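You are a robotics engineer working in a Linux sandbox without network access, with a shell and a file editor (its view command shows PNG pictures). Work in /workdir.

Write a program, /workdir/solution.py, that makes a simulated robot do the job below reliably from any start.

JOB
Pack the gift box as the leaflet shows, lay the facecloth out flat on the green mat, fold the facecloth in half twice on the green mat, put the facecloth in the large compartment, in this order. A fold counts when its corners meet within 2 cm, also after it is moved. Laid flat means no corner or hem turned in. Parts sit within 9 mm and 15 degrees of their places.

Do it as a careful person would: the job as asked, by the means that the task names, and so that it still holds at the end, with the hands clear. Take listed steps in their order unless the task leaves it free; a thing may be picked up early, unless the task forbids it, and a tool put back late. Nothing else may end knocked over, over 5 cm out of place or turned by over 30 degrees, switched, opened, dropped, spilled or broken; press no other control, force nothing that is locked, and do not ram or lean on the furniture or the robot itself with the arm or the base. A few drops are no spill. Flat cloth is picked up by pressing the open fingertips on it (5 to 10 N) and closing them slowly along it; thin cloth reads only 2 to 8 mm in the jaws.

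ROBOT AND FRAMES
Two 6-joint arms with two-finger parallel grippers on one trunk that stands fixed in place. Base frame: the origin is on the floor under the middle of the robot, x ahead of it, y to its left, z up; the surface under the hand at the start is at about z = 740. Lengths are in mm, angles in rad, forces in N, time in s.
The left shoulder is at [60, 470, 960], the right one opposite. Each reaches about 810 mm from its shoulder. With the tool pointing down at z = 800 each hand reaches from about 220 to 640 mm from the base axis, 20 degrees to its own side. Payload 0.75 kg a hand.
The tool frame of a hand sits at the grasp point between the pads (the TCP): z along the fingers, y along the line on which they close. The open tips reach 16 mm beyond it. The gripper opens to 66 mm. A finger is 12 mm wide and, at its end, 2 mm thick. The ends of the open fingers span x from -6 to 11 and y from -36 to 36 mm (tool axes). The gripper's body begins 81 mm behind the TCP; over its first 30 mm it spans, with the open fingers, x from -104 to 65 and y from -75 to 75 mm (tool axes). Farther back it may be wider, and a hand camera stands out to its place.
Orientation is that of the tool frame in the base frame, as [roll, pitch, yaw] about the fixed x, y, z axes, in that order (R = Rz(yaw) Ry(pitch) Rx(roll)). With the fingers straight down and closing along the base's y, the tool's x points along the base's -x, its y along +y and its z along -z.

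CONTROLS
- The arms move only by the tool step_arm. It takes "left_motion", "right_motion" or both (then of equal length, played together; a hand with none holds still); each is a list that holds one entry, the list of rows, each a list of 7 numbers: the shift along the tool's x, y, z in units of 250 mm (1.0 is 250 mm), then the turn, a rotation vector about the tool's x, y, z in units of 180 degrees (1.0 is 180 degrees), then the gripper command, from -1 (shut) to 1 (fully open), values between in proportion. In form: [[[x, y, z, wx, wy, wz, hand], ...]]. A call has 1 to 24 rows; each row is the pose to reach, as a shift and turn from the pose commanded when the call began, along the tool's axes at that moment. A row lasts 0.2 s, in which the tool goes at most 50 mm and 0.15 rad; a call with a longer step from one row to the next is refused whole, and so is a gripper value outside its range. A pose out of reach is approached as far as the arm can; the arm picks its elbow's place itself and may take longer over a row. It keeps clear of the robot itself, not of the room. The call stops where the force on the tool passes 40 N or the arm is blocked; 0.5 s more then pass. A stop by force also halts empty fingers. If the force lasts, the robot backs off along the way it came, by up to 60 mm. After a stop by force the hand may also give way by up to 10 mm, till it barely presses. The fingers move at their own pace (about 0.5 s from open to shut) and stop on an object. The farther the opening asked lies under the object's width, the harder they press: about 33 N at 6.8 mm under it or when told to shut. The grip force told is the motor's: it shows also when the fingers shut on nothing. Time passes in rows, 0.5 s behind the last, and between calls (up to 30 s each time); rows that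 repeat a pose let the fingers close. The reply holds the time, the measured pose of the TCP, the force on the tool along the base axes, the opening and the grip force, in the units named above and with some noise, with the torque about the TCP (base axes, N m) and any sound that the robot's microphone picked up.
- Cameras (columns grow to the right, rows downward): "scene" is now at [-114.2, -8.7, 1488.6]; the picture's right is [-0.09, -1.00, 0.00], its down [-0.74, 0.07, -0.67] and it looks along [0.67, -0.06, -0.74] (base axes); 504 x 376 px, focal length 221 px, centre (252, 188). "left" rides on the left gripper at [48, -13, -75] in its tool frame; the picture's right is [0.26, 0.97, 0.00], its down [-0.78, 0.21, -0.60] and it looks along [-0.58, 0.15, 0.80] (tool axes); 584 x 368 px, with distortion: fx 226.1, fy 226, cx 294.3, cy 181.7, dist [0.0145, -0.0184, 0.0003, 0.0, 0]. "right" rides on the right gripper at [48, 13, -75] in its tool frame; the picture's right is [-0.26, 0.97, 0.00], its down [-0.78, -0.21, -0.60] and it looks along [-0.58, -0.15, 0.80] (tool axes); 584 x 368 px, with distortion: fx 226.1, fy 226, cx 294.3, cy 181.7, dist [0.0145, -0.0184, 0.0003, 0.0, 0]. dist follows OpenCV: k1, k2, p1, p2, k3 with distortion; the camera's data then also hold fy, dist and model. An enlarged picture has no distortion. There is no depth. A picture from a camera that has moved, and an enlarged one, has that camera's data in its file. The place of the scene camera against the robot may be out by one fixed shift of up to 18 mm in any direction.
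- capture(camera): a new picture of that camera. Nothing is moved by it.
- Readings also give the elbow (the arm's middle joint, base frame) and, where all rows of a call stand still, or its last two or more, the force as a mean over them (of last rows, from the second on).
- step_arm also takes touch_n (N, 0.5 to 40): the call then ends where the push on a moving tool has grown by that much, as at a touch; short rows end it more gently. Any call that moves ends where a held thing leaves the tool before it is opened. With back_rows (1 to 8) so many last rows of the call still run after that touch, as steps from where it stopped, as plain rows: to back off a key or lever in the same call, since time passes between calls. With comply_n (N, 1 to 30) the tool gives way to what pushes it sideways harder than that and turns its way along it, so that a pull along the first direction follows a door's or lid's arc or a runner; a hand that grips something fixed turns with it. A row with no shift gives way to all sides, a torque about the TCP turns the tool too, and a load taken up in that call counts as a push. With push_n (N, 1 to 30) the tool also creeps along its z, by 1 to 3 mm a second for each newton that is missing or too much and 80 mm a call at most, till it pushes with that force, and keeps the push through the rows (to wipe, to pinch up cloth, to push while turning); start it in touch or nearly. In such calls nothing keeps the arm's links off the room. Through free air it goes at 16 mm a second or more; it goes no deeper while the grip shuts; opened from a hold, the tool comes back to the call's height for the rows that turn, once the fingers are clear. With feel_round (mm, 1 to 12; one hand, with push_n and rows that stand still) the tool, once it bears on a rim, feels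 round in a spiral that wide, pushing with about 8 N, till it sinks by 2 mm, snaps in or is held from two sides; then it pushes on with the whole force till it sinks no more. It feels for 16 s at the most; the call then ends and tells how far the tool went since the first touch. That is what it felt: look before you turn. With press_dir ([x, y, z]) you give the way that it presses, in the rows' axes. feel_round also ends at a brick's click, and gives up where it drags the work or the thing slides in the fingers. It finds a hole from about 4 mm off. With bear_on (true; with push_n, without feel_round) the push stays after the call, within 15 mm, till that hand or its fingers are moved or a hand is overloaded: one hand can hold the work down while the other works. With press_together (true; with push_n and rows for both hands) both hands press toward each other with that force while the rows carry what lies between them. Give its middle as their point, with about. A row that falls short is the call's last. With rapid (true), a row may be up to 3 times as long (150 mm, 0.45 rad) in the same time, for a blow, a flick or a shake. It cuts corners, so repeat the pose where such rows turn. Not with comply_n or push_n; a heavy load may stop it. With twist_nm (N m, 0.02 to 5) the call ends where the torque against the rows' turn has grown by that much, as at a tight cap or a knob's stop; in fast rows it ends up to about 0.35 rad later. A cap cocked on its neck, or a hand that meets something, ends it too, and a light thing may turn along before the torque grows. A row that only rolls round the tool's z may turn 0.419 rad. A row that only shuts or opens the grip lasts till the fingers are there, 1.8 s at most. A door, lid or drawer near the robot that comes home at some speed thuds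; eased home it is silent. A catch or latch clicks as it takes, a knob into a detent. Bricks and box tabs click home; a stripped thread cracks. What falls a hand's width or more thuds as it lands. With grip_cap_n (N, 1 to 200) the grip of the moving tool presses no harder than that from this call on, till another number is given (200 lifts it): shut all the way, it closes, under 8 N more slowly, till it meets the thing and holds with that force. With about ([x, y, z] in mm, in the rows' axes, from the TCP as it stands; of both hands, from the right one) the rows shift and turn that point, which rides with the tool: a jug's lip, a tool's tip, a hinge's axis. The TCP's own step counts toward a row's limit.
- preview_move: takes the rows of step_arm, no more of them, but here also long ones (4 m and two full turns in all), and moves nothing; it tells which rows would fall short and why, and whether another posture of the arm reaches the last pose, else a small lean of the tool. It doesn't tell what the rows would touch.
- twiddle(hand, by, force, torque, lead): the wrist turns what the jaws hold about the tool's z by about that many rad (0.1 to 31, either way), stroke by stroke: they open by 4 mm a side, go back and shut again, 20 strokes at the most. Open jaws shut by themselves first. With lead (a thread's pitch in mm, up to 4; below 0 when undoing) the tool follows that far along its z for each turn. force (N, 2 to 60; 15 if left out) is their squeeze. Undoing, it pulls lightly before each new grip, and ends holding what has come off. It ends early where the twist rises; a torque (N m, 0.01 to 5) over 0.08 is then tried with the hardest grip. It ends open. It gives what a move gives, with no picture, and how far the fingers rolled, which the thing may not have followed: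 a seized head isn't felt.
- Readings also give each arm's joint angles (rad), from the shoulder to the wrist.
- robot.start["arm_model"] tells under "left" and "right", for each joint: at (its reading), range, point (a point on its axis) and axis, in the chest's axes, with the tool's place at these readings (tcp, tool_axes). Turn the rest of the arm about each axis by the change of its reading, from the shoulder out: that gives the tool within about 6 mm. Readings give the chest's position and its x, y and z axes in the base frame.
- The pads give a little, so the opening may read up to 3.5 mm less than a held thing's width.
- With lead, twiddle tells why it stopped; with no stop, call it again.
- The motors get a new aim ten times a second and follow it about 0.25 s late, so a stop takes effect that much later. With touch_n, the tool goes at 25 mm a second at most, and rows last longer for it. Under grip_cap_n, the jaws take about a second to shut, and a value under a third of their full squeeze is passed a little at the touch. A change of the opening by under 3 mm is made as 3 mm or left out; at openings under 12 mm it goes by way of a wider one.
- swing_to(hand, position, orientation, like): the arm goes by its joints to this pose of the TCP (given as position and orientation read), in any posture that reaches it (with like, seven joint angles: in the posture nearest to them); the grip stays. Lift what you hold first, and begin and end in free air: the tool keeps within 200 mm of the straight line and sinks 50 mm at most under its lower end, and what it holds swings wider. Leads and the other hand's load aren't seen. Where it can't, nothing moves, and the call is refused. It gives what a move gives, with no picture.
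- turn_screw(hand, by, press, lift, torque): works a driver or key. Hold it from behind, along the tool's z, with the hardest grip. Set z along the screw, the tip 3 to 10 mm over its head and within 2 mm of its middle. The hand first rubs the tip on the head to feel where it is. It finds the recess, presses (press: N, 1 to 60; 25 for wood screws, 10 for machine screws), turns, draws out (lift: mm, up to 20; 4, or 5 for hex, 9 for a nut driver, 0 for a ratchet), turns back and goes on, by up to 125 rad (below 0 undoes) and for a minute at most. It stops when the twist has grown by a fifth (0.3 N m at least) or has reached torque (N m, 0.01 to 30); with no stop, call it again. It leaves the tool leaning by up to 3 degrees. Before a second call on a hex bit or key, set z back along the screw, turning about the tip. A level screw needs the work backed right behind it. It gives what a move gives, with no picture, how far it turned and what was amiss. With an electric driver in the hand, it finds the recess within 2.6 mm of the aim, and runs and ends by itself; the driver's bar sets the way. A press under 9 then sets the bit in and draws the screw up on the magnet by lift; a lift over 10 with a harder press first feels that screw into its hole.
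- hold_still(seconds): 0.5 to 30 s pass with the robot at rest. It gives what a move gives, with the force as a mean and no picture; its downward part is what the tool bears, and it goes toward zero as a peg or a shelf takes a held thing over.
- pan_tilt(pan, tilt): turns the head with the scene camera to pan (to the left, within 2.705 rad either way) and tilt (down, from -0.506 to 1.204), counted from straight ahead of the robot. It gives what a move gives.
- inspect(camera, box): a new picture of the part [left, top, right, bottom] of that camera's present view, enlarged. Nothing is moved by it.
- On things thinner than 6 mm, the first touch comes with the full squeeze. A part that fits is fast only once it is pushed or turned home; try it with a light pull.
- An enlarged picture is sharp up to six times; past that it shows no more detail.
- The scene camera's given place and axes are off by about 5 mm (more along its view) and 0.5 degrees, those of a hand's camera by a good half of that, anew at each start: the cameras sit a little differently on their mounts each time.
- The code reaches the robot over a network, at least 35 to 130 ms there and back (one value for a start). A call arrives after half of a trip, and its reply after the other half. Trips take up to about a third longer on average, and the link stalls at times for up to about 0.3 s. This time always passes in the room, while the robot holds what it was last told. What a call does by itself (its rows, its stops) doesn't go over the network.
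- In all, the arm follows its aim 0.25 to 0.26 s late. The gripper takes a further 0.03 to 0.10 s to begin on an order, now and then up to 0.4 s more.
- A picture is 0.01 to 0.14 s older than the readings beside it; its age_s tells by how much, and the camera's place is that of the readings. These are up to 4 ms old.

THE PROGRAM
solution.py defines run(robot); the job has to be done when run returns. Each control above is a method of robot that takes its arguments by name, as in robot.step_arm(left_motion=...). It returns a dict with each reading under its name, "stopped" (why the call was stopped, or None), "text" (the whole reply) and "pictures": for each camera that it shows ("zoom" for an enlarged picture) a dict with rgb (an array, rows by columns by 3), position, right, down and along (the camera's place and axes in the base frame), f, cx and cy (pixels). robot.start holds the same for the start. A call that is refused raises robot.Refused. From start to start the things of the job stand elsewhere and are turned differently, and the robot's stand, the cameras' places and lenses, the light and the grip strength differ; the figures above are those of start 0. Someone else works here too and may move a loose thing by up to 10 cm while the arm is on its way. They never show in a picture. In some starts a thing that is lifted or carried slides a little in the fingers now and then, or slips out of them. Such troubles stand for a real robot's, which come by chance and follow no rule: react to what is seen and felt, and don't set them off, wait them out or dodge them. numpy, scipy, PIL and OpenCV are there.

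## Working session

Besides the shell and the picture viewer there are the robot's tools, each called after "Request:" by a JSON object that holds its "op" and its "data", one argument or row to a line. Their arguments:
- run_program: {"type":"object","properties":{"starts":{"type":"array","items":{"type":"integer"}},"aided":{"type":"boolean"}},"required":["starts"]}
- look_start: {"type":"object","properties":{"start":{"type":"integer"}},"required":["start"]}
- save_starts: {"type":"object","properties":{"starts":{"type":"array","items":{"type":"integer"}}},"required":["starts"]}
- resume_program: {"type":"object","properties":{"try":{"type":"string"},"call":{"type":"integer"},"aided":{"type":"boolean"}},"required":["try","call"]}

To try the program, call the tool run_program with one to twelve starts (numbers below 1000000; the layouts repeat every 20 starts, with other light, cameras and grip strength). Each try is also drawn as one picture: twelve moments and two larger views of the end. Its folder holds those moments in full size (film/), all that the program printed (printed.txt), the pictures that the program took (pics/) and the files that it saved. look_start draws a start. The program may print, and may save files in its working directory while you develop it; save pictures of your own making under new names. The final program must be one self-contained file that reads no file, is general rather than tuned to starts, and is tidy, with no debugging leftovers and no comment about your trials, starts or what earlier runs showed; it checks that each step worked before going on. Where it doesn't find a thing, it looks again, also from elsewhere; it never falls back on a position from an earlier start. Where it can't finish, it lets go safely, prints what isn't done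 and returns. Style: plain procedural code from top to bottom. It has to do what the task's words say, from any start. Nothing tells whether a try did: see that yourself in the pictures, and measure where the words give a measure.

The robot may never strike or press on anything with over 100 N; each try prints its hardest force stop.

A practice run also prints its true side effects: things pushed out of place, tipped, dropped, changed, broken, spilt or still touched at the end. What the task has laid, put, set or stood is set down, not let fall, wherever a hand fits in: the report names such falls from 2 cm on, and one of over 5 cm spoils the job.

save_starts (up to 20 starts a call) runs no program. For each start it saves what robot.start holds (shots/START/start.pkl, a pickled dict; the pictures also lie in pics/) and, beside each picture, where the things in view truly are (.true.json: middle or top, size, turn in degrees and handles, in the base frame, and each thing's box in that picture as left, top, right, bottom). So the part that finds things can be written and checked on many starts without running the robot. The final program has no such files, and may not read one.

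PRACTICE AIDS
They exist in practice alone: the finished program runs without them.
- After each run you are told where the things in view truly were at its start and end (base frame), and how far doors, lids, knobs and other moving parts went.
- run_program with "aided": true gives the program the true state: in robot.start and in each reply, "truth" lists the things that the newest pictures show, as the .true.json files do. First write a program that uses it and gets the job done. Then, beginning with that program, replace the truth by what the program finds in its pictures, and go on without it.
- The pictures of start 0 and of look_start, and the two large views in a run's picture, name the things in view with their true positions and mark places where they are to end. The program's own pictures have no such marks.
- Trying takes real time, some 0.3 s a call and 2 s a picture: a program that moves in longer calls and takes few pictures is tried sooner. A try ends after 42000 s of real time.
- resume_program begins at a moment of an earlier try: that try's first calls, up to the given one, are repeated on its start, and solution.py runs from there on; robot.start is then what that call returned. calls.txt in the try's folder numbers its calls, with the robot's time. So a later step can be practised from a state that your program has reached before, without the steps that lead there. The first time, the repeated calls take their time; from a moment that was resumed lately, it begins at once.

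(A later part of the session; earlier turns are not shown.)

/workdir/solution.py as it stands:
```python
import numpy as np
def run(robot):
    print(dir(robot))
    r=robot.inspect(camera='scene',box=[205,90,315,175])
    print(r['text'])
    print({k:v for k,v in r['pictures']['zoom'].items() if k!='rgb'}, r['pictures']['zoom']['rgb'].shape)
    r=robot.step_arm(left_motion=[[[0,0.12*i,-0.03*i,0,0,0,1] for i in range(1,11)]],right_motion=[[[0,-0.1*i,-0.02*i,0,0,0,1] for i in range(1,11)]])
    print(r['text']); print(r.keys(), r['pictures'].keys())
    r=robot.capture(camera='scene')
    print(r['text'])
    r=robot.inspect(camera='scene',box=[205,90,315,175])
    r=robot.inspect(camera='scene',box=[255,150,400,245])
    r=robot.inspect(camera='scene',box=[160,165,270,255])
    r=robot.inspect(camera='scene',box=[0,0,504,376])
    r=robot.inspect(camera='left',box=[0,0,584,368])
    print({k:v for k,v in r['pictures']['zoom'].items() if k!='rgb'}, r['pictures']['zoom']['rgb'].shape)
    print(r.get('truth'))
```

Request:
{"op": "run_program", "data": {
  "starts": [0],
  "aided": true
}}

```text
start 0: the program ran to its end; ended at 3 s after 8 calls; force stops 0; side effects: none; picture: runs/002_start0/film.png
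truly, at the start (base frame, mm): gift box middle [451.0, -225.0, 760.0], turned -90.0 degrees; squid can middle [551.0, -403.0, 790.0], turned -120.0 degrees; meat loaf can middle [382.0, -421.0, 790.0], turned -83.0 degrees; bean can middle [462.0, -380.0, 790.0], turned 61.0 degrees; soap pack middle [494.0, -493.0, 790.0], turned -87.0 degrees; candle pack middle [337.0, -525.0, 801.0], turned -93.0 degrees; coffee pack middle [580.0, -493.0, 791.0], turned -88.0 degrees; biscuit pack middle [429.0, -528.0, 796.0], turned 3.0 degrees; facecloth middle [440.0, 68.0, 768.0], its own corners [[410.0, 137.0, 756.0], [469.0, 82.0, 746.0], [485.0, 137.0, 767.0], [342.0, -16.0, 747.0]], 21% lying open; green mat top [446.0, 97.0, 744.0], turned -89.0 degrees; large compartment top [384.0, -225.0, 743.0], turned -90.0 degrees; green mat middle [446.0, 97.0, 742.0], turned -89.0 degrees; gift goods board middle [451.0, -445.0, 743.0], turned -90.0 degrees
truly, at the end (base frame, mm): gift box middle [451.0, -225.0, 760.0], turned -90.0 degrees; squid can middle [551.0, -403.0, 790.0], turned -120.0 degrees; meat loaf can middle [382.0, -421.0, 790.0], turned -83.0 degrees; bean can middle [462.0, -380.0, 790.0], turned 61.0 degrees; soap pack middle [494.0, -493.0, 790.0], turned -87.0 degrees; candle pack middle [337.0, -525.0, 801.0], turned -93.0 degrees; coffee pack middle [580.0, -493.0, 791.0], turned -88.0 degrees; biscuit pack middle [429.0, -528.0, 796.0], turned 3.0 degrees; facecloth middle [440.0, 68.0, 768.0], its own corners [[410.0, 137.0, 756.0], [469.0, 82.0, 746.0], [485.0, 137.0, 767.0], [342.0, -16.0, 747.0]], 21% lying open; green mat top [446.0, 97.0, 744.0], turned -89.0 degrees; large compartment top [384.0, -225.0, 743.0], turned -90.0 degrees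; gift goods board middle [451.0, -445.0, 743.0], turned -90.0 degrees; green mat middle [446.0, 97.0, 742.0], turned -89.0 degrees; brown duster middle [606.0, -647.0, 752.0], its own corners [[570.0, -587.0, 743.0], [561.0, -604.0, 745.0], [542.0, -606.0, 743.0], [558.0, -592.0, 760.0]], 30% lying open
tures']) dict_keys([])
taken
{'position': array([ 309.3,  319.4, 1126.9]), 'right': array([-0.2511,  0.9679,  0.0157]), 'down': array([0.7859, 0.1944, 0.587 ]), 'along': array([ 0.565 ,  0.1596, -0.8094]), 'f': 195.0, 'cx': 298.8, 'cy': 182.4, 'age_s': 0.05} (372, 584, 3)
[{'name': 'gift box', 'centre': [451.0, -225.0, 760.0], 'size': [207.0, 335.0, 40.0], 'yaw': -90.0, 'tilt': 0, 'foot_top_z': [740.0, 780.0]}, {'name': 'squid can', 'centre': [551.0, -403.0, 790.0], 'size': [53.0, 53.0, 88.0], 'yaw': -120.0, 'tilt': 0, 'foot_top_z': [746.0, 834.0]}, {'name': 'meat loaf can', 'centre': [382.0, -421.0, 790.0], 'size': [53.0, 53.0, 88.0], 'yaw': -83.0, 'tilt': 0, 'foot_top_z': [746.0, 834.0]}, {'name': 'bean can', 'centre': [462.0, -380.0, 790.0], 'size': [53.0, 53.0, 88.0], 'yaw': 61.0, 'tilt': 0, 'foot_top_z': [746.0, 834.0]}, {'name': 'soap pack', 'centre': [494.0, -493.0, 790.0], 'size': [38.0, 56.0, 88.0], 'yaw': -87.0, 'tilt': 0, 'foot_top_z': [746.0, 834.0]}, {'name': 'candle pack', 'centre': [337.0, -525.0, 801.0], 'size': [38.0, 56.0, 110.0], 'yaw': -93.0, 'tilt': 0, 'foot_top_z': [746.0, 856.0]}, {'name': 'coffee pack', 'centre': [580.0, -493.0, 791.0], 'size': [38.0, 56.0, 90.0], 'yaw': -88.0, 'tilt': 0, 'foot_top_z': [746.0, 836.0]}, {'name': 'biscuit pack', 'centre': [429.0, -528.0, 796.0], 'size': [38.0, 56.0, 100.0], 'yaw': 3.0, 'tilt': 0, 'foot_top_z': [746.0, 846.0]}, {'name': 'facecloth', 'centre': [440.0, 68.0, 768.0], 'corners': [[485.0, 137.0, 767.0], [372.0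, 108.0, 771.0], [342.0, -16.0, 747.0], [536.0, 38.0, 765.0]], 'top_z': 820.0, 'own_corners': [[410.0, 137.0, 756.0], [469.0, 82.0, 746.0], [485.0, 137.0, 767.0], [342.0, -16.0, 747.0]], 'lies_open': 0.21}, {'name': 'green mat', 'top': [446.0, 97.0, 744.0], 'size': [350.0, 350.0], 'yaw': -89.0}, {'name': 'large compartment', 'top': [384.0, -225.0, 743.0], 'size': [197.0, 190.0], 'yaw': -90.0}, {'name': 'gift goods board', 'centre': [451.0, -445.0, 743.0], 'size': [170.0, 330.0, 6.0], 'yaw': -90.0, 'tilt': 0, 'foot_top_z': [740.0, 746.0]}, {'name': 'green mat', 'centre': [446.0, 97.0, 742.0], 'size': [350.0, 350.0, 4.0], 'yaw': -89.0, 'tilt': 0, 'foot_top_z': [740.0, 744.0]}, {'name': 'brown duster', 'centre': [606.0, -647.0, 752.0], 'corners': [[660.0, -590.0, 747.0], [542.0, -606.0, 743.0], [552.0, -703.0, 754.0], [654.0, -699.0, 751.0]], 'top_z': 764.0, 'own_corners': [[570.0, -587.0, 743.0], [561.0, -604.0, 745.0], [542.0, -606.0, 743.0], [558.0, -592.0, 760.0]], 'lies_open': 0.3}]
```

```bash
cd /workdir; ls -R runs/002_start0; cat runs/002_start0/printed.txt | cut -c1-900; cat runs/002_start0/calls.txt; python3 -c "
from PIL import Image
import glob
for f in sorted(glob.glob('runs/002_start0/pics/*.png')): print(f, Image.open(f).size)"
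```

```text
runs/002_start0:
calls.txt
film
film.png
pics
printed.txt
solution.py

runs/002_start0/film:
00_0s.png
01_0s.png
02_0s.png
03_3s.png
04_3s.png
05_3s.png
06_3s.png
07_3s.png
08_3s.png
09_3s.png
10_3s.png
11_3s.png

runs/002_start0/pics:
000_left.json
000_left.png
000_right.json
000_right.png
000_scene.json
000_scene.png
001_zoom.json
001_zoom.png
003_scene.json
003_scene.png
004_zoom.json
004_zoom.png
005_zoom.json
005_zoom.png
006_zoom.json
006_zoom.png
007_zoom.json
007_zoom.png
008_zoom.json
008_zoom.png
['Refused', '__class__', '__copy__', '__deepcopy__', '__delattr__', '__dict__', '__dir__', '__doc__', '__eq__', '__firstlineno__', '__format__', '__ge__', '__getattr__', '__getattribute__', '__getstate__', '__gt__', '__hash__', '__init__', '__init_subclass__', '__le__', '__lt__', '__module__', '__ne__', '__new__', '__reduce__', '__reduce_ex__', '__repr__', '__setattr__', '__sizeof__', '__static_attributes__', '__str__', '__subclasshook__', '__weakref__', '_answer', '_n', 'start']
4.42 times; it has an f, cx and cy of its own
{'position': array([-114.2,   -8.7, 1488.6]), 'right': array([-0.0928, -0.9957,  0.    ]), 'down': array([-0.741,  0.069, -0.668]), 'along': array([ 0.6651, -0.062 , -0.7442]), 'f': 978.8, 'cx': 216.6, 'cy': 433.5, 'age_s': 0.018} (376, 504, 3)
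clock: 2.6
left_position: [356.1, 332.0, 1052.8]
left_orientation: [3.129, -0.016, 3.14]
left_ft_force: [4.6, -2.9, 2.1]
left_wrist_torque: [-0.03, -0.09, 0.05]
left_grip_width: 66.0
left_finger_force: 0.0
left_joint angles: [0.438, -0.096, 0.0, 1.705, -0.005, 1.552, 0.436]
left_elbow: [88.1, 457.1, 1263.7]
right_position: [374.9, -561.7, 1094.6]
right_orientation: [-3.14, -0.019, 3.142]
right_ft_force: [-4.9, 1.2, -2.9]
right_wrist_torque: [-0.02, -0.04, -0.02]
right_grip_width: 66.0
right_finger_force: 0.0
right_joint angles: [-0.279, -0.087, 0.0, 1.555, -0.007, 1.691, -0.281]
right_elbow: [92.0, -479.0, 1264.1]
left joints allow a turn about the tool's z of: [3.491, -2.618]
right joints allow a turn about the tool's z of: [3.316, -2.618]
chest position: [0.3, -0.1, 960.1]
chest axes: [[1.0, 0.0, 0.0], [0.0, 1.0, 0.0], [0.0, 0.0, 1.0]]
head pan, tilt: [-0.093, 0.84]
dict_keys(['stopped', 'text', 'clock', 'left_position', 'left_orientation', 'left_ft_force', 'left_wrist_torque', 'left_grip_width', 'left_finger_force', 'left_joint angles', 'left_elbow', 'right_position', 'right_orientation', 'right_ft_force', 'right_wrist_torque', 'right_grip_width', 'right_finger_force', 'right_joint angles', 'right_elbow', "left joints allow a turn about the tool's z of", "right joints allow a turn about the tool's z of", 'chest position', 'chest axes', 'head pan, tilt', 'truth', 'pictures']) dict_keys([])
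taken
{'position': array([ 309.3,  319.4, 1126.9]), 'right': array([-0.2511,  0.9679,  0.0157]), 'down': array([0.7859, 0.1944, 0.587 ]), 'along': array([ 0.565 ,  0.1596, -0.8094]), 'f': 195.0, 'cx': 298.8, 'cy': 182.4, 'age_s': 0.05} (372, 584, 3)
[{'name': 'gift box', 'centre': [451.0, -225.0, 760.0], 'size': [207.0, 335.0, 40.0], 'yaw': -90.0, 'tilt': 0, 'foot_top_z': [740.0, 780.0]}, {'name': 'squid can', 'centre': [551.0, -403.0, 790.0], 'size': [53.0, 53.0, 88.0], 'yaw': -120.0, 'tilt': 0, 'foot_top_z': [746.0, 834.0]}, {'name': 'meat loaf can', 'centre': [382.0, -421.0, 790.0], 'size': [53.0, 53.0, 88.0], 'yaw': -83.0, 'tilt': 0, 'foot_top_z': [746.0, 834.0]}, {'name': 'bean can', 'centre': [462.0, -380.0, 790.0], 'size': [53.0, 53.0, 88.0], 'yaw': 61.0, 'tilt': 0, 'foot_top_z': [746.0, 834.0]}, {'name': 'soap pack', 'centre': [494.0, -493.0, 790.0], 'size': [38.0, 56.0, 88.0], 'yaw': -87.0, 'tilt': 0, 'foot_top_z': [746.0, 834.0]}, {'name': 'candle pack', 'centre': [337.0, -525.0, 801.0], 'size': [38.0, 56.0, 110.0], 'yaw': -93.0, 'tilt': 0, 'foot_top_z': [746.0, 856.0]}, {'name': 'coffee pack', 'centre': [580.0, -493.0, 79
1 0.1 s inspect
2 2.6 s step_arm
3 2.7 s capture
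4 2.8 s inspect
5 2.9 s inspect
6 2.9 s inspect
7 3.0 s inspect
8 3.1 s inspect
runs/002_start0/pics/000_left.png (584, 368)
runs/002_start0/pics/000_right.png (584, 368)
runs/002_start0/pics/000_scene.png (504, 376)
runs/002_start0/pics/001_zoom.png (504, 376)
runs/002_start0/pics/003_scene.png (504, 376)
runs/002_start0/pics/004_zoom.png (504, 376)
runs/002_start0/pics/005_zoom.png (504, 376)
runs/002_start0/pics/006_zoom.png (504, 376)
runs/002_start0/pics/007_zoom.png (504, 376)
runs/002_start0/pics/008_zoom.png (584, 372)
```

View /workdir/runs/002_start0/film.png

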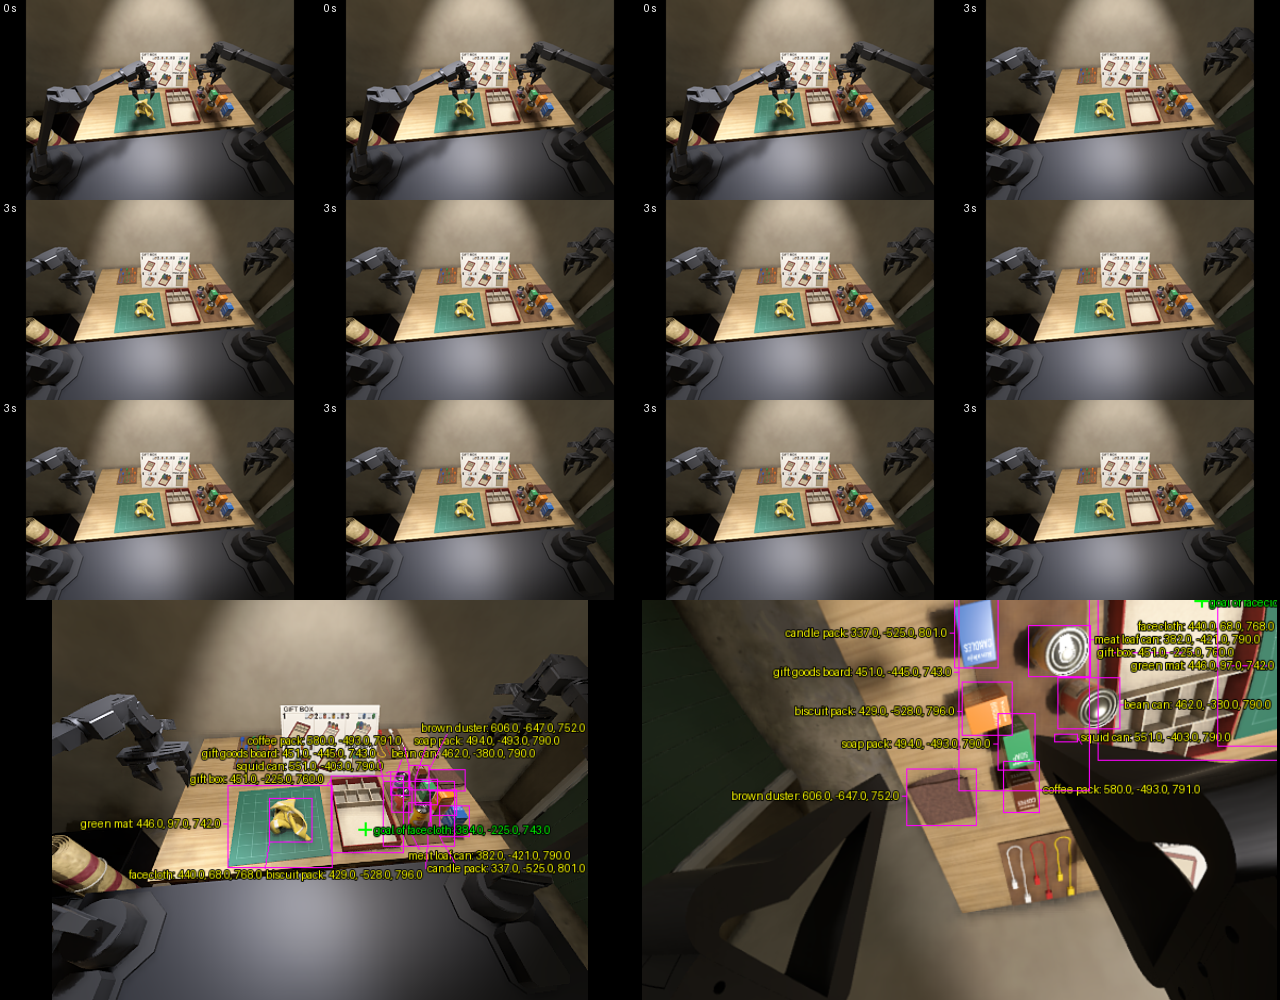

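```bash
cd /workdir; python3 -c "
from PIL import Image
W=Image.new('RGB',(2016,1504))
for i,n in enumerate(['004','005','006','007']):
    W.paste(Image.open(f'runs/002_start0/pics/{n}_zoom.png').resize((1008,752),Image.LANCZOS),((i%2)*1008,(i//2)*752))
W.save('v/a.png')"
```

```text
(no output)
```

View /workdir/v/a.png

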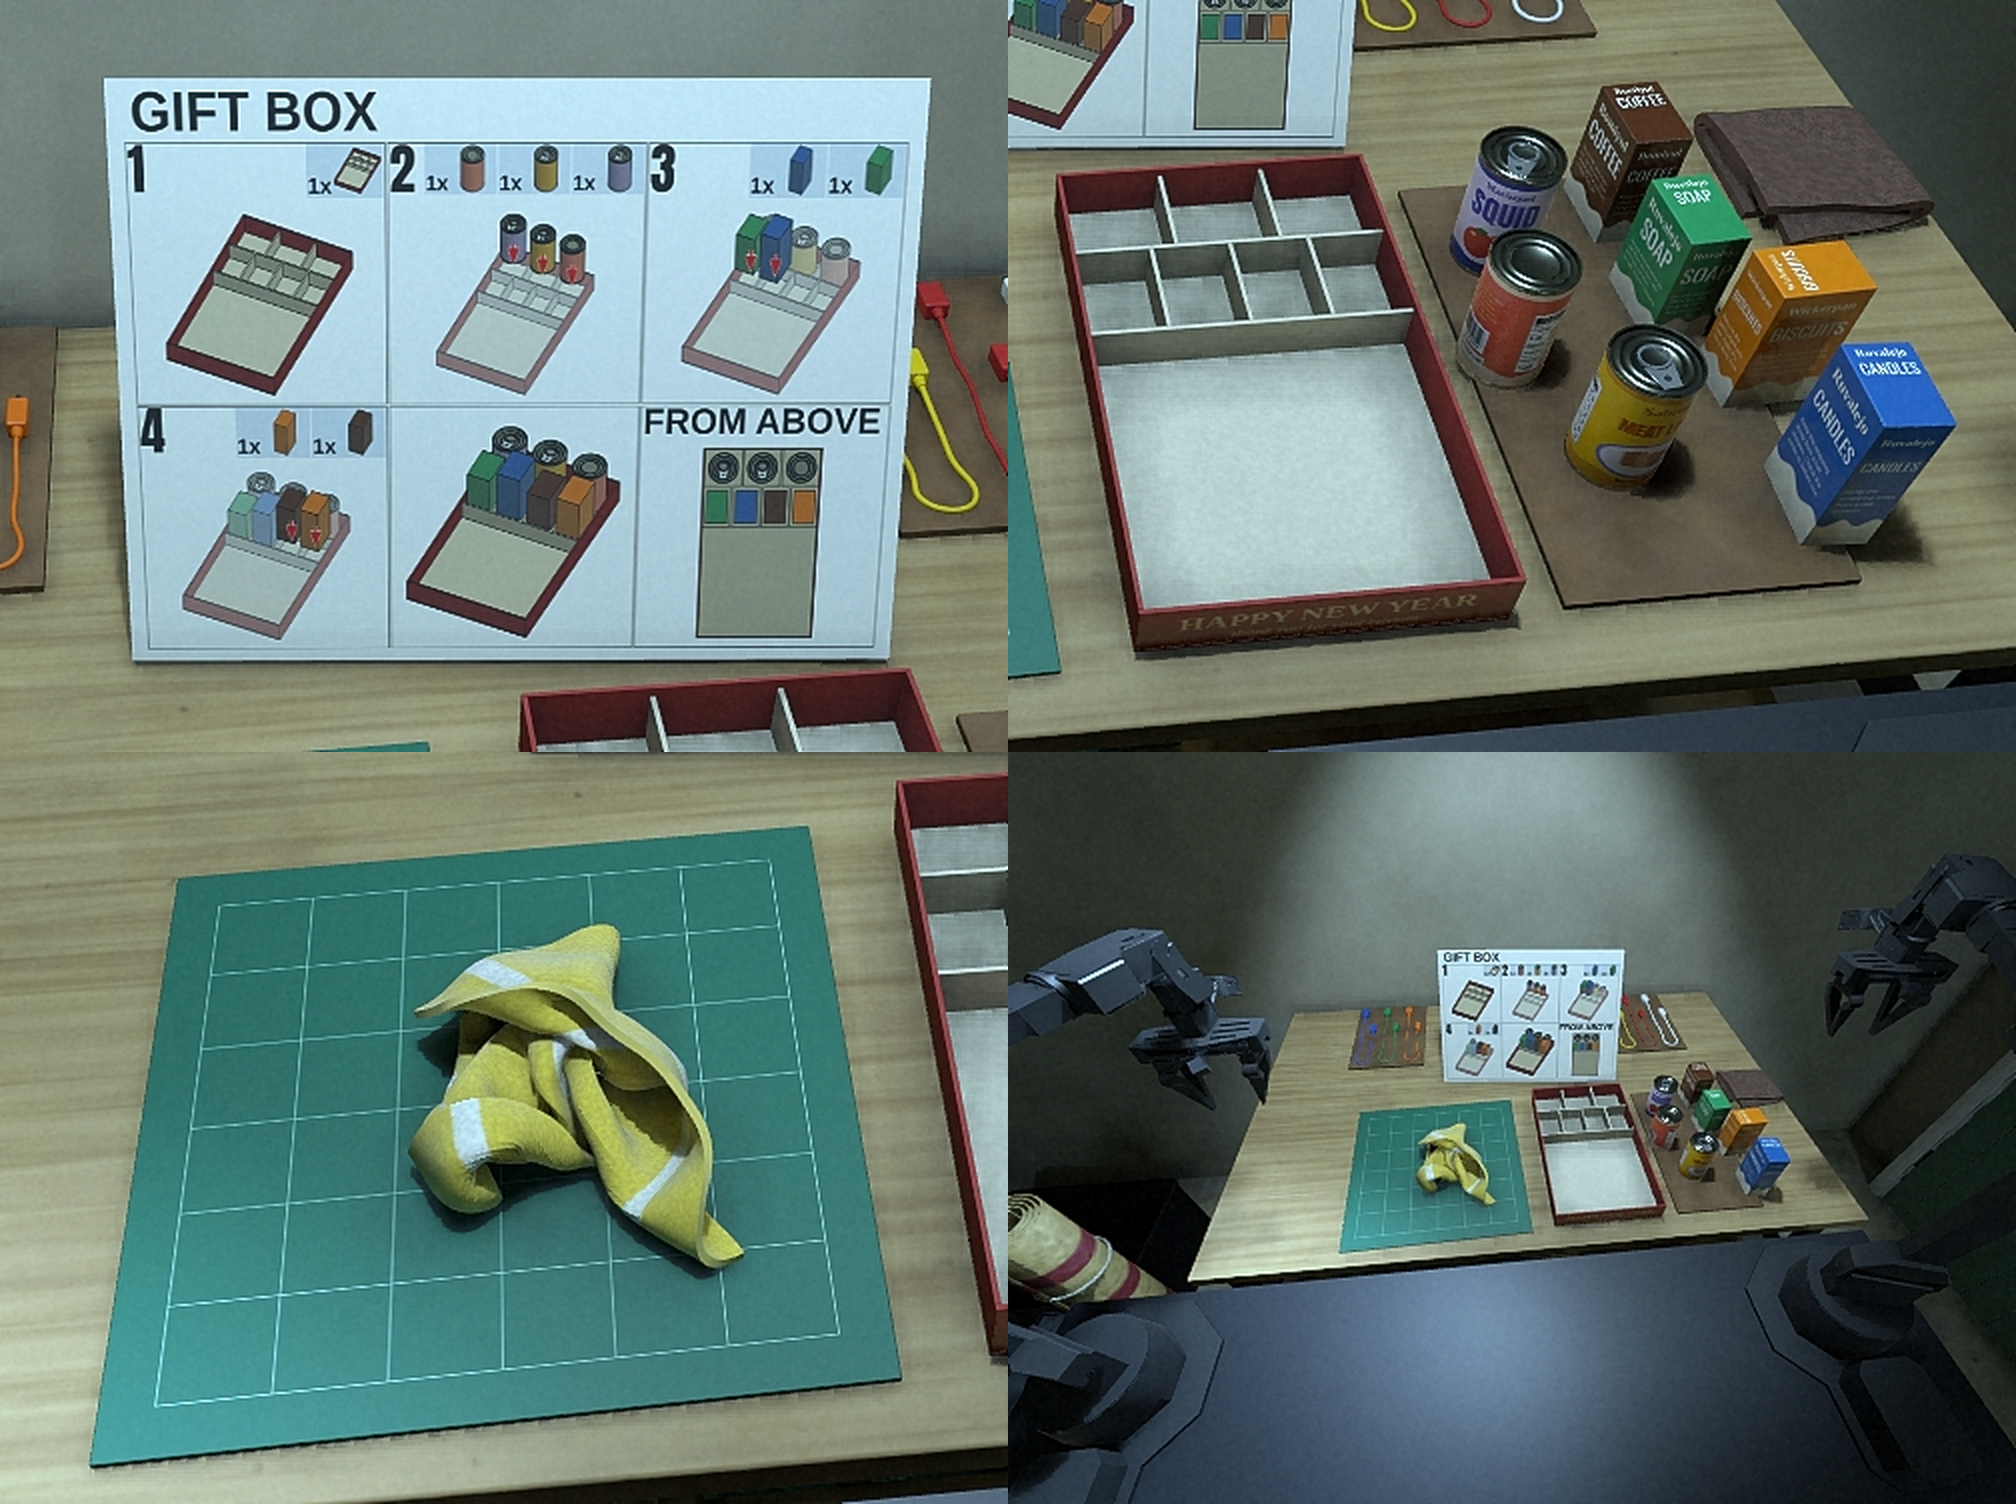

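```bash
mkdir -p /workdir/dev && cd /workdir
cat > dev/lib0.py <<'E'
import numpy as np, time, pickle, json
import cv2
from scipy.spatial.transform import Rotation as Rot
np.set_printoptions(precision=1, suppress=True, linewidth=200)
S = {}
HANDS=('left','right')
def V(*a): return np.array(a,float)
def unit(v): return np.asarray(v,float)/(np.linalg.norm(v)+1e-12)
def note(r):
    if 'left_position' in r: S['r']=r
    if 'truth' in r and r['truth']: S['truth']=r['truth']
    return r
def read_pose(h):
    r=S['r']; return np.array(r[h+'_position'],float), Rot.from_euler('xyz',r[h+'_orientation']).as_matrix()
def init(robot):
    S['robot']=robot; note(robot.start)
    if 'r' not in S: note(robot.hold_still(seconds=0.5))
    S['cmd']={h:read_pose(h) for h in HANDS}
    S['grip']={h:(1.0 if S['r'][h+'_grip_width']>60 else -1.0 if S['r'][h+'_finger_force']>5 else S['r'][h+'_grip_width']/33-1) for h in HANDS}
    S['t0']=time.time()
def tool(yaw=0.,tilt=0.,tilt_dir=None):
    """yaw: direction (deg) that the tool's -x points to when down; tilt: fingers lean toward tilt_dir"""
    R=Rot.from_euler('z',yaw,degrees=True).as_matrix()@np.diag([-1.,1,-1])
    a=np.radians(yaw if tilt_dir is None else tilt_dir)
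    return Rot.from_rotvec(np.radians(tilt)*V(np.sin(a),-np.cos(a),0)).as_matrix()@R
def play(paths,**kw):
    """paths: hand -> list of (p,R,grip) rows"""
    n=len(next(iter(paths.values())))
    for i in range(0,n,24):
        args={}
        for h,rows in paths.items():
            p0,R0=S['cmd'][h]
            args[h+'_motion']=[[[*map(float,R0.T@(p-p0)/250),*map(float,Rot.from_matrix(R0.T@R).as_rotvec()/np.pi),float(g)] for p,R,g in rows[i:i+24]]]
        r=note(S['robot'].step_arm(**args,**kw))
        for h,rows in paths.items():
            p,R,g=rows[i:i+24][-1]; S['cmd'][h]=(p,R); S['grip'][h]=g
            if r['stopped'] or 'push_n' in kw: S['cmd'][h]=read_pose(h)
        if r['stopped']:
            print('STOPPED',r['stopped']); break
    return r
def move(goals,step=40.,turn=0.13,hold=0,**kw):
    """goals: hand -> (p,R,grip) (None keeps)"""
    n=1; G={}
    for h,(p,R,g) in goals.items():
        p0,R0=S['cmd'][h]
        p=p0 if p is None else np.array(p,float); R=R0 if R is None else R; g=S['grip'][h] if g is None else g
        w=Rot.from_matrix(R0.T@R).as_rotvec()
        G[h]=(p0,R0,p,w,g)
        n=max(n,int(np.ceil(np.linalg.norm(p-p0)/step)),int(np.ceil(np.linalg.norm(w)/turn)))
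    ts=[min(1,(i+1)/n) for i in range(n+hold)]
    return play({h:[(p0+(p-p0)*t,R0@Rot.from_rotvec(w*t).as_matrix(),g) for t in ts] for h,(p0,R0,p,w,g) in G.items()},**kw)
def go(h,p=None,R=None,g=None,**kw): return move({h:(p,R,g)},**kw)
def show(tag,h):
    r=S['r']; p,R=read_pose(h); pc,Rc=S['cmd'][h]
    print(f"[{r['clock']:.1f}|{time.time()-S['t0']:.0f}s] {tag} {h} p",p,'err',p-pc,np.degrees(Rot.from_matrix(R@Rc.T).as_rotvec()),'F',r[h+'_ft_force'],'w',r[h+'_grip_width'],r[h+'_finger_force'],flush=True)
def truth(name):
    return next((t for t in S['truth'] if t['name']==name),None)
def project(cam,P):
    d=np.asarray(P,float)-cam['position']
    z=d@cam['along']
    return np.stack([cam['cx']+cam['f']*(d@cam['right'])/z,cam['cy']+cam['f']*(d@cam['down'])/z],-1)
def snap(c='scene'):
    r=note(S['robot'].capture(camera=c)); S['cam_'+c]=r['pictures'][c]; return r['pictures'][c]
def zoom_at(P,half=60,c='scene'):
    cam=S.get('cam_'+c) or S['robot'].start['pictures'][c]
    u,v=project(cam,P)
    hh=half*376/504
    r=note(S['robot'].inspect(camera=c,box=[int(max(0,u-half)),int(max(0,v-hh)),int(min(504,u+half)),int(min(376,v+hh))]))
    return r['pictures']['zoom']
def cloth(tag=''):
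    t=truth('facecloth')
    print('  cloth',tag,t and [[int(a) for a in c] for c in t['own_corners']],t and t['lies_open'],t and t['top_z'],flush=True)
    return t
E
cat > dev/e1.py <<'E'
def run(robot):
    init(robot)
    t=cloth()
    c=np.array(t['own_corners'][3]); ctr=np.array(t['centre'])
    d=unit((ctr-c)*V(1,1,0))
    yaw=np.degrees(np.arctan2(d[1],d[0]))
    go('right',V(370,-450,1100))
    R=tool(yaw-45)
    p=c+d*22
    go('left',V(p[0],p[1],850),R); show('above','left')
    snap('left')
    go('left',V(p[0],p[1],790),R,g=0.3); show('above','left')
    snap('left')
    r=go('left',V(p[0],p[1],740),R,step=8,touch_n=5); show('touch','left'); print(r['text'])
    snap('left')
    p0,R0=S['cmd']['left']
    r=play({'left':[(p0,R0,g) for g in [0.3,0.3,0.3]+list(np.linspace(0.3,-1,10))+[-1,-1]]},push_n=6); show('pinch','left'); print(r['text'])
    snap('left'); zoom_at(V(400,50,780)); cloth()
    go('left',V(420,90,900),tool(0),step=25); show('lift','left')
    zoom_at(V(420,90,850),80); cloth()
    go('left',V(420,90,1180),tool(0,60,-45),step=25); show('lift','left')
    zoom_at(V(420,90,1000),110); cloth()
    go('right',V(350,-250,1000),tool(60,40)); show('look','right')
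    snap('right'); cloth()
E
cat dev/lib0.py dev/e1.py > solution.py
```

```text
(no output)
```

Request:
{"op": "run_program", "data": {
  "starts": [0],
  "aided": true
}}

```text
start 0: the program ran to its end; ended at 26 s after 16 calls; force stops 0; side effects: face towel is still touched; picture: runs/003_start0/film.png
truly, at the start (base frame, mm): gift box middle [451.0, -225.0, 760.0], turned -90.0 degrees; squid can middle [551.0, -403.0, 790.0], turned -120.0 degrees; meat loaf can middle [382.0, -421.0, 790.0], turned -83.0 degrees; bean can middle [462.0, -380.0, 790.0], turned 61.0 degrees; soap pack middle [494.0, -493.0, 790.0], turned -87.0 degrees; candle pack middle [337.0, -525.0, 801.0], turned -93.0 degrees; coffee pack middle [580.0, -493.0, 791.0], turned -88.0 degrees; biscuit pack middle [429.0, -528.0, 796.0], turned 3.0 degrees; facecloth middle [440.0, 68.0, 768.0], its own corners [[410.0, 137.0, 756.0], [469.0, 82.0, 746.0], [485.0, 137.0, 767.0], [342.0, -16.0, 747.0]], 21% lying open; green mat top [446.0, 97.0, 744.0], turned -89.0 degrees; large compartment top [384.0, -225.0, 743.0], turned -90.0 degrees; green mat middle [446.0, 97.0, 742.0], turned -89.0 degrees; gift goods board middle [451.0, -445.0, 743.0], turned -90.0 degrees
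truly, at the end (base frame, mm): gift box middle [451.0, -225.0, 760.0], turned -90.0 degrees; squid can middle [551.0, -403.0, 790.0], turned -120.0 degrees; meat loaf can middle [382.0, -421.0, 790.0], turned -83.0 degrees; bean can middle [462.0, -380.0, 790.0], turned 61.0 degrees; soap pack middle [494.0, -493.0, 790.0], turned -87.0 degrees; candle pack middle [337.0, -525.0, 801.0], turned -93.0 degrees; biscuit pack middle [429.0, -528.0, 796.0], turned 3.0 degrees; facecloth middle [449.0, 98.0, 1009.0], its own corners [[512.0, 76.0, 935.0], [494.0, 126.0, 824.0], [407.0, 58.0, 995.0], [418.0, 74.0, 1149.0]], 14% lying open; green mat top [446.0, 97.0, 744.0], turned -89.0 degrees; large compartment top [384.0, -225.0, 743.0], turned -90.0 degrees; gift goods board middle [451.0, -445.0, 743.0], turned -90.0 degrees; green mat middle [446.0, 97.0, 742.0], turned -89.0 degrees
ft_grip_width: 42.9
left_finger_force: 0.1
left_joint angles: [1.004, 0.983, 0.0, 0.974, -0.003, 1.18, 0.935]
left_elbow: [211.9, 231.0, 1077.2]
right_position: [370.2, -449.0, 1095.0]
right_orientation: [-3.133, -0.031, -3.14]
right_ft_force: [1.2, -0.2, 0.7]
right_wrist_torque: [0.07, 0.05, 0.02]
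right_grip_width: 66.0
right_finger_force: 0.0
right_joint angles: [0.072, -0.134, 0.0, 1.607, -0.007, 1.702, 0.068]
right_elbow: [79.0, -469.0, 1264.9]
left joints allow a turn about the tool's z of: [3.84, -2.094]
chest position: [0.3, -0.1, 960.1]
chest axes: [[1.0, 0.0, 0.0], [0.0, 1.0, 0.0], [0.0, 0.0, 1.0]]
head pan, tilt: [-0.093, 0.84]
stopped in row 6 (left hand): the force on the tool changed by as much as was asked; the commanded pose now lies on the row's line, as far along as the tool got
[18.0|56s] pinch left p [369.8  -4.4 764. ] err [0. 0. 0.] [0. 0. 0.] F [-0.8, 3.6, 9.1] w 6.6 16.0
clock: 18.0
left_position: [369.8, -4.4, 764.0]
left_orientation: [-3.126, 0.021, 3.081]
left_ft_force: [-0.8, 3.6, 9.1]
left_mean force: [-1.95, 5.36, 7.7]
left_wrist_torque: [0.16, 0.08, 0.04]
left_grip_width: 6.6
left_finger_force: 16.0
left_joint angles: [0.995, 0.988, 0.0, 0.965, -0.007, 1.164, 0.935]
left_elbow: [214.0, 231.8, 1075.9]
right_position: [370.0, -448.9, 1094.6]
right_orientation: [-3.133, -0.033, -3.14]
right_ft_force: [1.0, -0.2, 0.2]
right_mean force: [0.81, -0.09, 0.72]
right_wrist_torque: [0.07, 0.02, 0.01]
right_grip_width: 66.0
right_finger_force: 0.1
right_joint angles: [0.072, -0.134, 0.0, 1.609, -0.007, 1.702, 0.068]
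right_elbow: [79.0, -469.0, 1264.9]
left joints allow a turn about the tool's z of: [3.84, -2.094]
chest position: [0.2, -0.0, 960.1]
chest axes: [[1.0, 0.0, 0.0001], [0.0, 1.0, -0.0001], [-0.0001, 0.0001, 1.0]]
head pan, tilt: [-0.093, 0.84]
  cloth  [[410, 137, 756], [469, 82, 746], [480, 134, 763], [353, -4, 749]] 0.2 820.0
[20.1|66s] lift left p [415.6  88.  879.5] err [ -4.4  -2.  -20.5] [ 0.9  1.2 -0.4] F [6.0, -6.4, -1.5] w 4.8 33.0
  cloth  [[408, 140, 751], [469, 82, 746], [491, 132, 747], [396, 88, 863]] 0.17 901.0
[23.3|79s] lift left p [ 419.7   85.6 1163.6] err [ -0.3  -4.4 -16.4] [ 0.9  1.6 -0.1] F [4.0, -6.1, 1.9] w 4.5 32.8
  cloth  [[514, 72, 936], [492, 122, 824], [408, 55, 997], [419, 74, 1149]] 0.14 1170.0
[25.9|88s] look right p [ 351.2 -251.8  998. ] err [ 1.2 -1.8 -2. ] [-0.5  0.4 -0.3] F [-0.1, -0.4, 2.5] w 66.0 0.0
  cloth  [[512, 76, 935], [493, 127, 824], [407, 58, 995], [418, 74, 1149]] 0.13 1170.0
```

```bash
cd /workdir; head -8 runs/003_start0/printed.txt; cat > dev/mont.py <<'E'
import sys,glob,os
from PIL import Image, ImageDraw
# usage: mont.py out cols width files...
out,cols,w=sys.argv[1],int(sys.argv[2]),int(sys.argv[3]); fs=sys.argv[4:]
ims=[Image.open(f).convert('RGB') for f in fs]
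ims=[i.resize((w,int(i.height*w/i.width)),Image.LANCZOS) for i in ims]
h=max(i.height for i in ims)
W=Image.new('RGB',(w*cols,h*((len(ims)+cols-1)//cols)))
for k,(i,f) in enumerate(zip(ims,fs)):
    ImageDraw.Draw(i).text((3,3),'/'.join(f.split('/')[-3:]).replace('pics/','').replace('.png',''),fill=(255,0,255))
    W.paste(i,((k%cols)*w,(k//cols)*h))
W.save(out)
E
python3 dev/mont.py v/a.png 3 584 $(ls runs/003_start0/pics/*.png | tail -n +4)
```

```text
  cloth  [[410, 137, 756], [469, 82, 746], [485, 137, 767], [342, -16, 747]] 0.21 820.0
[2.8|2s] above left p [361.4   0.8 855.3] err [2.7 2.5 5.3] [-0.1 -0.2  0.8] F [-3.1, 4.9, 1.3] w 66.0 0.0
[3.8|3s] above left p [361.9  -3.6 799.2] err [ 3.2 -1.9  9.2] [-0.5 -0.3  0.6] F [0.2, -0.7, 1.9] w 42.9 0.1
STOPPED stopped in row 6 (left hand): the force on the tool changed by as much as was asked; the commanded pose now lies on the row's line, as far along as the tool got
[6.1|9s] touch left p [362.   -3.6 764.1] err [0. 0. 0.] [0. 0. 0.] F [2.1, -2.5, 0.3] w 42.9 0.1
clock: 6.1
left_position: [362.0, -3.6, 764.1]
left_orientation: [-3.14, 0.007, 3.071]
```

View /workdir/v/a.png

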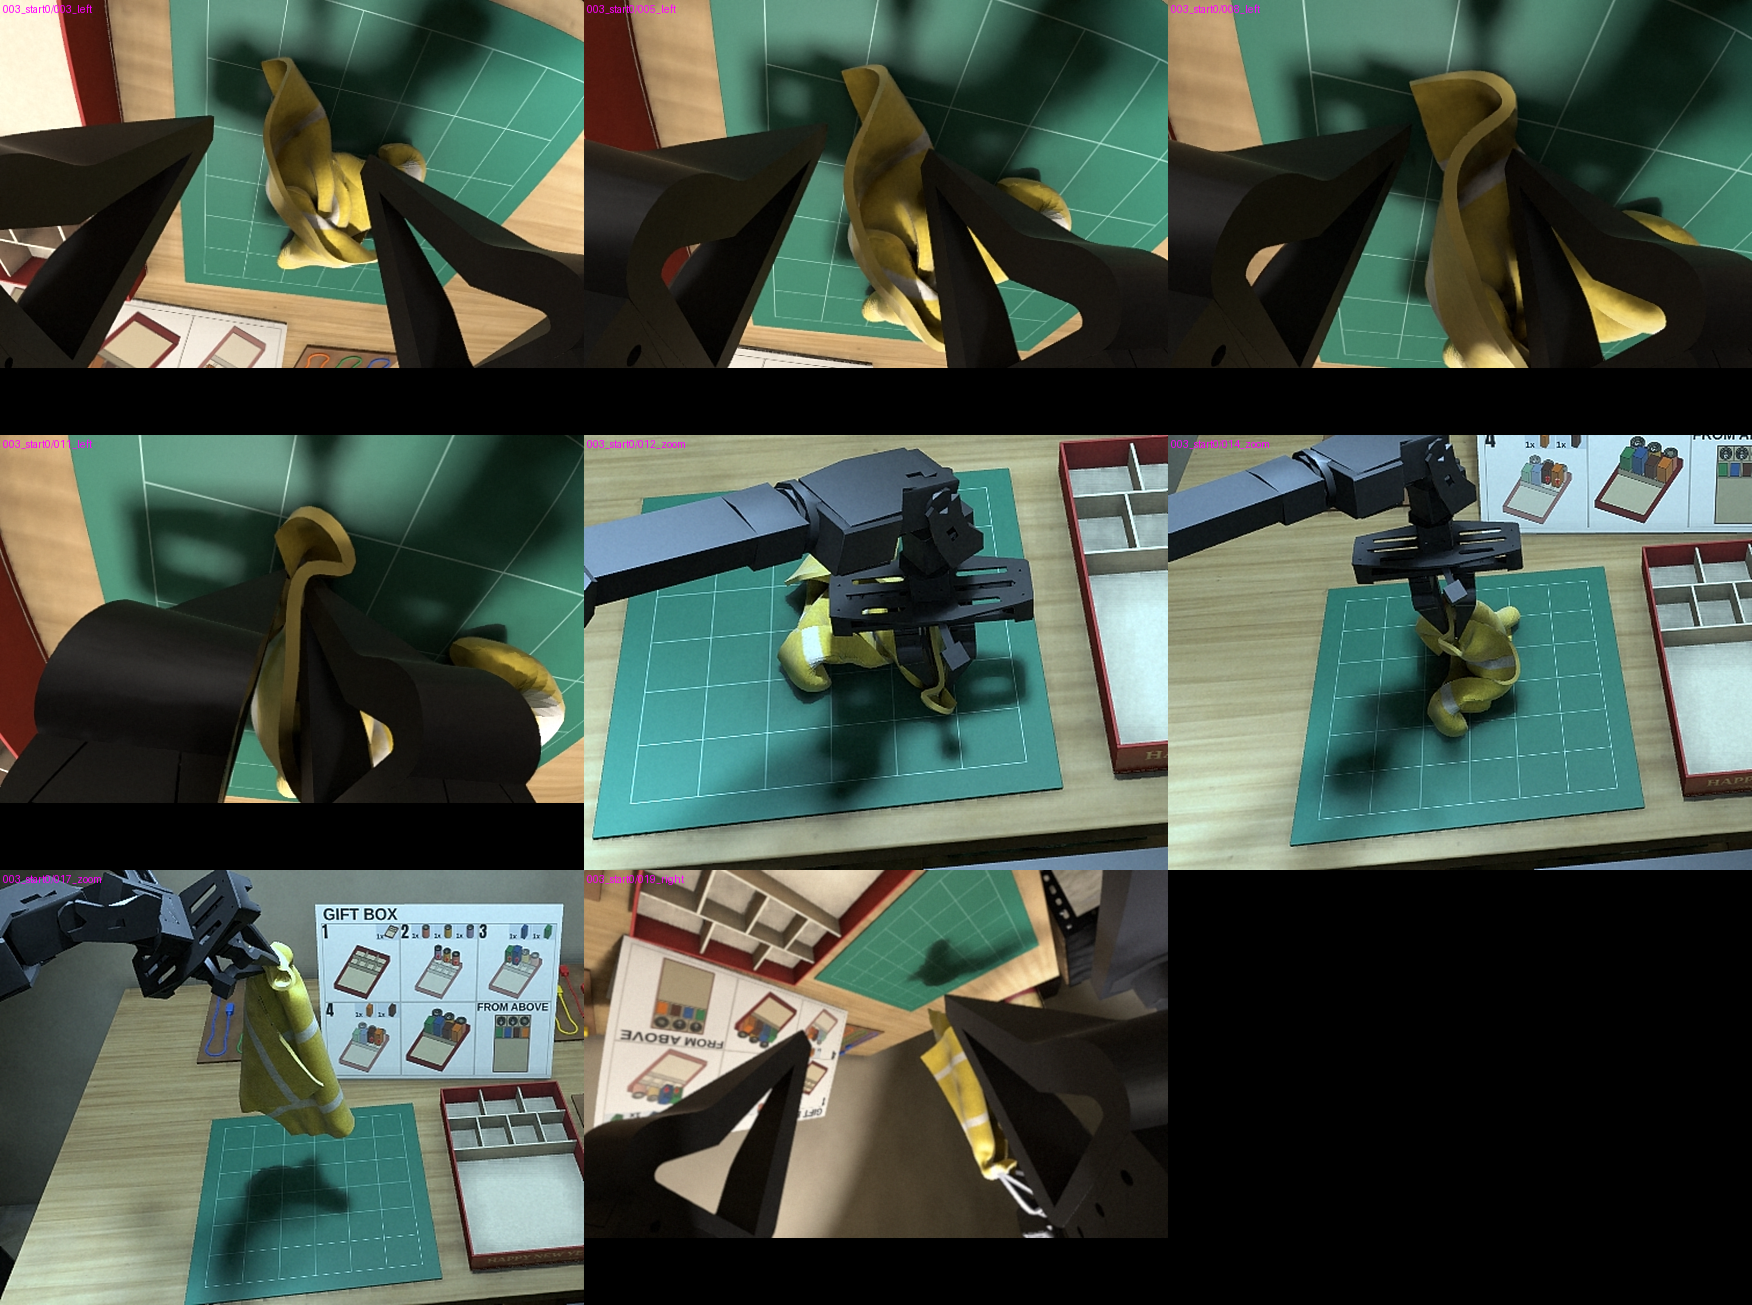

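```bash
cd /workdir; cat >> dev/lib0.py <<'E'
DATA=[]
def keep(tag,pic):
    r=S['r']
    DATA.append(dict(tag=tag,pic=pic,r={k:v for k,v in r.items() if k not in('pictures','text','truth')},truth=S.get('truth'),cmd=dict(S['cmd'])))
def dump(): pickle.dump(dict(data=DATA,start=S['robot'].start),open('data.pkl','wb'))
def fix(h,p,R,n=1):
    for i in range(n):
        pm,Rm=read_pose(h); pc,Rc=S['cmd'][h]
        go(h,pc+(p-pm),R@Rm.T@Rc)
E
cat > dev/e2.py <<'E'
def run(robot):
    init(robot)
    m=np.array([t for t in S['truth'] if t['name']=='green mat' and 'top' in t][0]['top']); b=np.array(truth('gift box')['centre'])
    move({'left':(V(330,380,1080),None,None),'right':(V(330,-600,1090),None,None)})
    snap()
    keep('mat',zoom_at(m,62)); keep('box',zoom_at(b,48)); keep('goods',zoom_at(b+V(0,-270,30),55)); keep('leaf',zoom_at(V(760,b[1]+110,870),60))
    for dx,dy,z,yaw,tilt in [(-100,0,950,0,0),(-100,0,860,0,0),(-150,100,820,-30,0),(-150,-80,820,20,0),(-60,120,860,-80,0),(60,100,880,-130,0),(-100,-90,860,60,0),(-40,0,900,-40,25),(20,0,950,-40,30),(-170,0,800,0,0),(-190,0,880,0,-20),(-100,0,860,0,0)]:
        go('left',V(m[0]+dx,m[1]+dy,z),tool(yaw,tilt)); keep('L',snap('left'))
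    go('left',V(330,380,1080),tool())
    go('right',V(380,-400,1000),tool())
    for p,yaw,tilt in [(V(b[0]-80,b[1],950),0,0),(V(b[0]-80,b[1],860),0,0),(V(b[0],b[1],880),0,10),(V(b[0]+40,b[1],880),30,25),(V(b[0],b[1]-60,930),90,0),(V(b[0]-50,b[1]-30,930),-60,0),
                       (V(m[0]-120,m[1]-140,900),60,20),(V(m[0]-120,m[1]-140,820),60,20),(V(m[0]-150,m[1]-100,830),20,20),(V(m[0]-100,m[1]-150,850),100,10),(V(b[0]-80,b[1],860),0,0),
                       (V(b[0]-100,b[1]-250,1000),0,0),(V(b[0]-100,b[1]-250,950),0,-20)]:
        if p[1]<b[1]-200: go('right',V(b[0]-80,b[1],1000),tool())
        go('right',p,tool(yaw,tilt)); keep('R',snap('right'))
    dump(); print('real',time.time()-S['t0'])
E
cat dev/lib0.py dev/e2.py > solution.py
```

```text
(no output)
```

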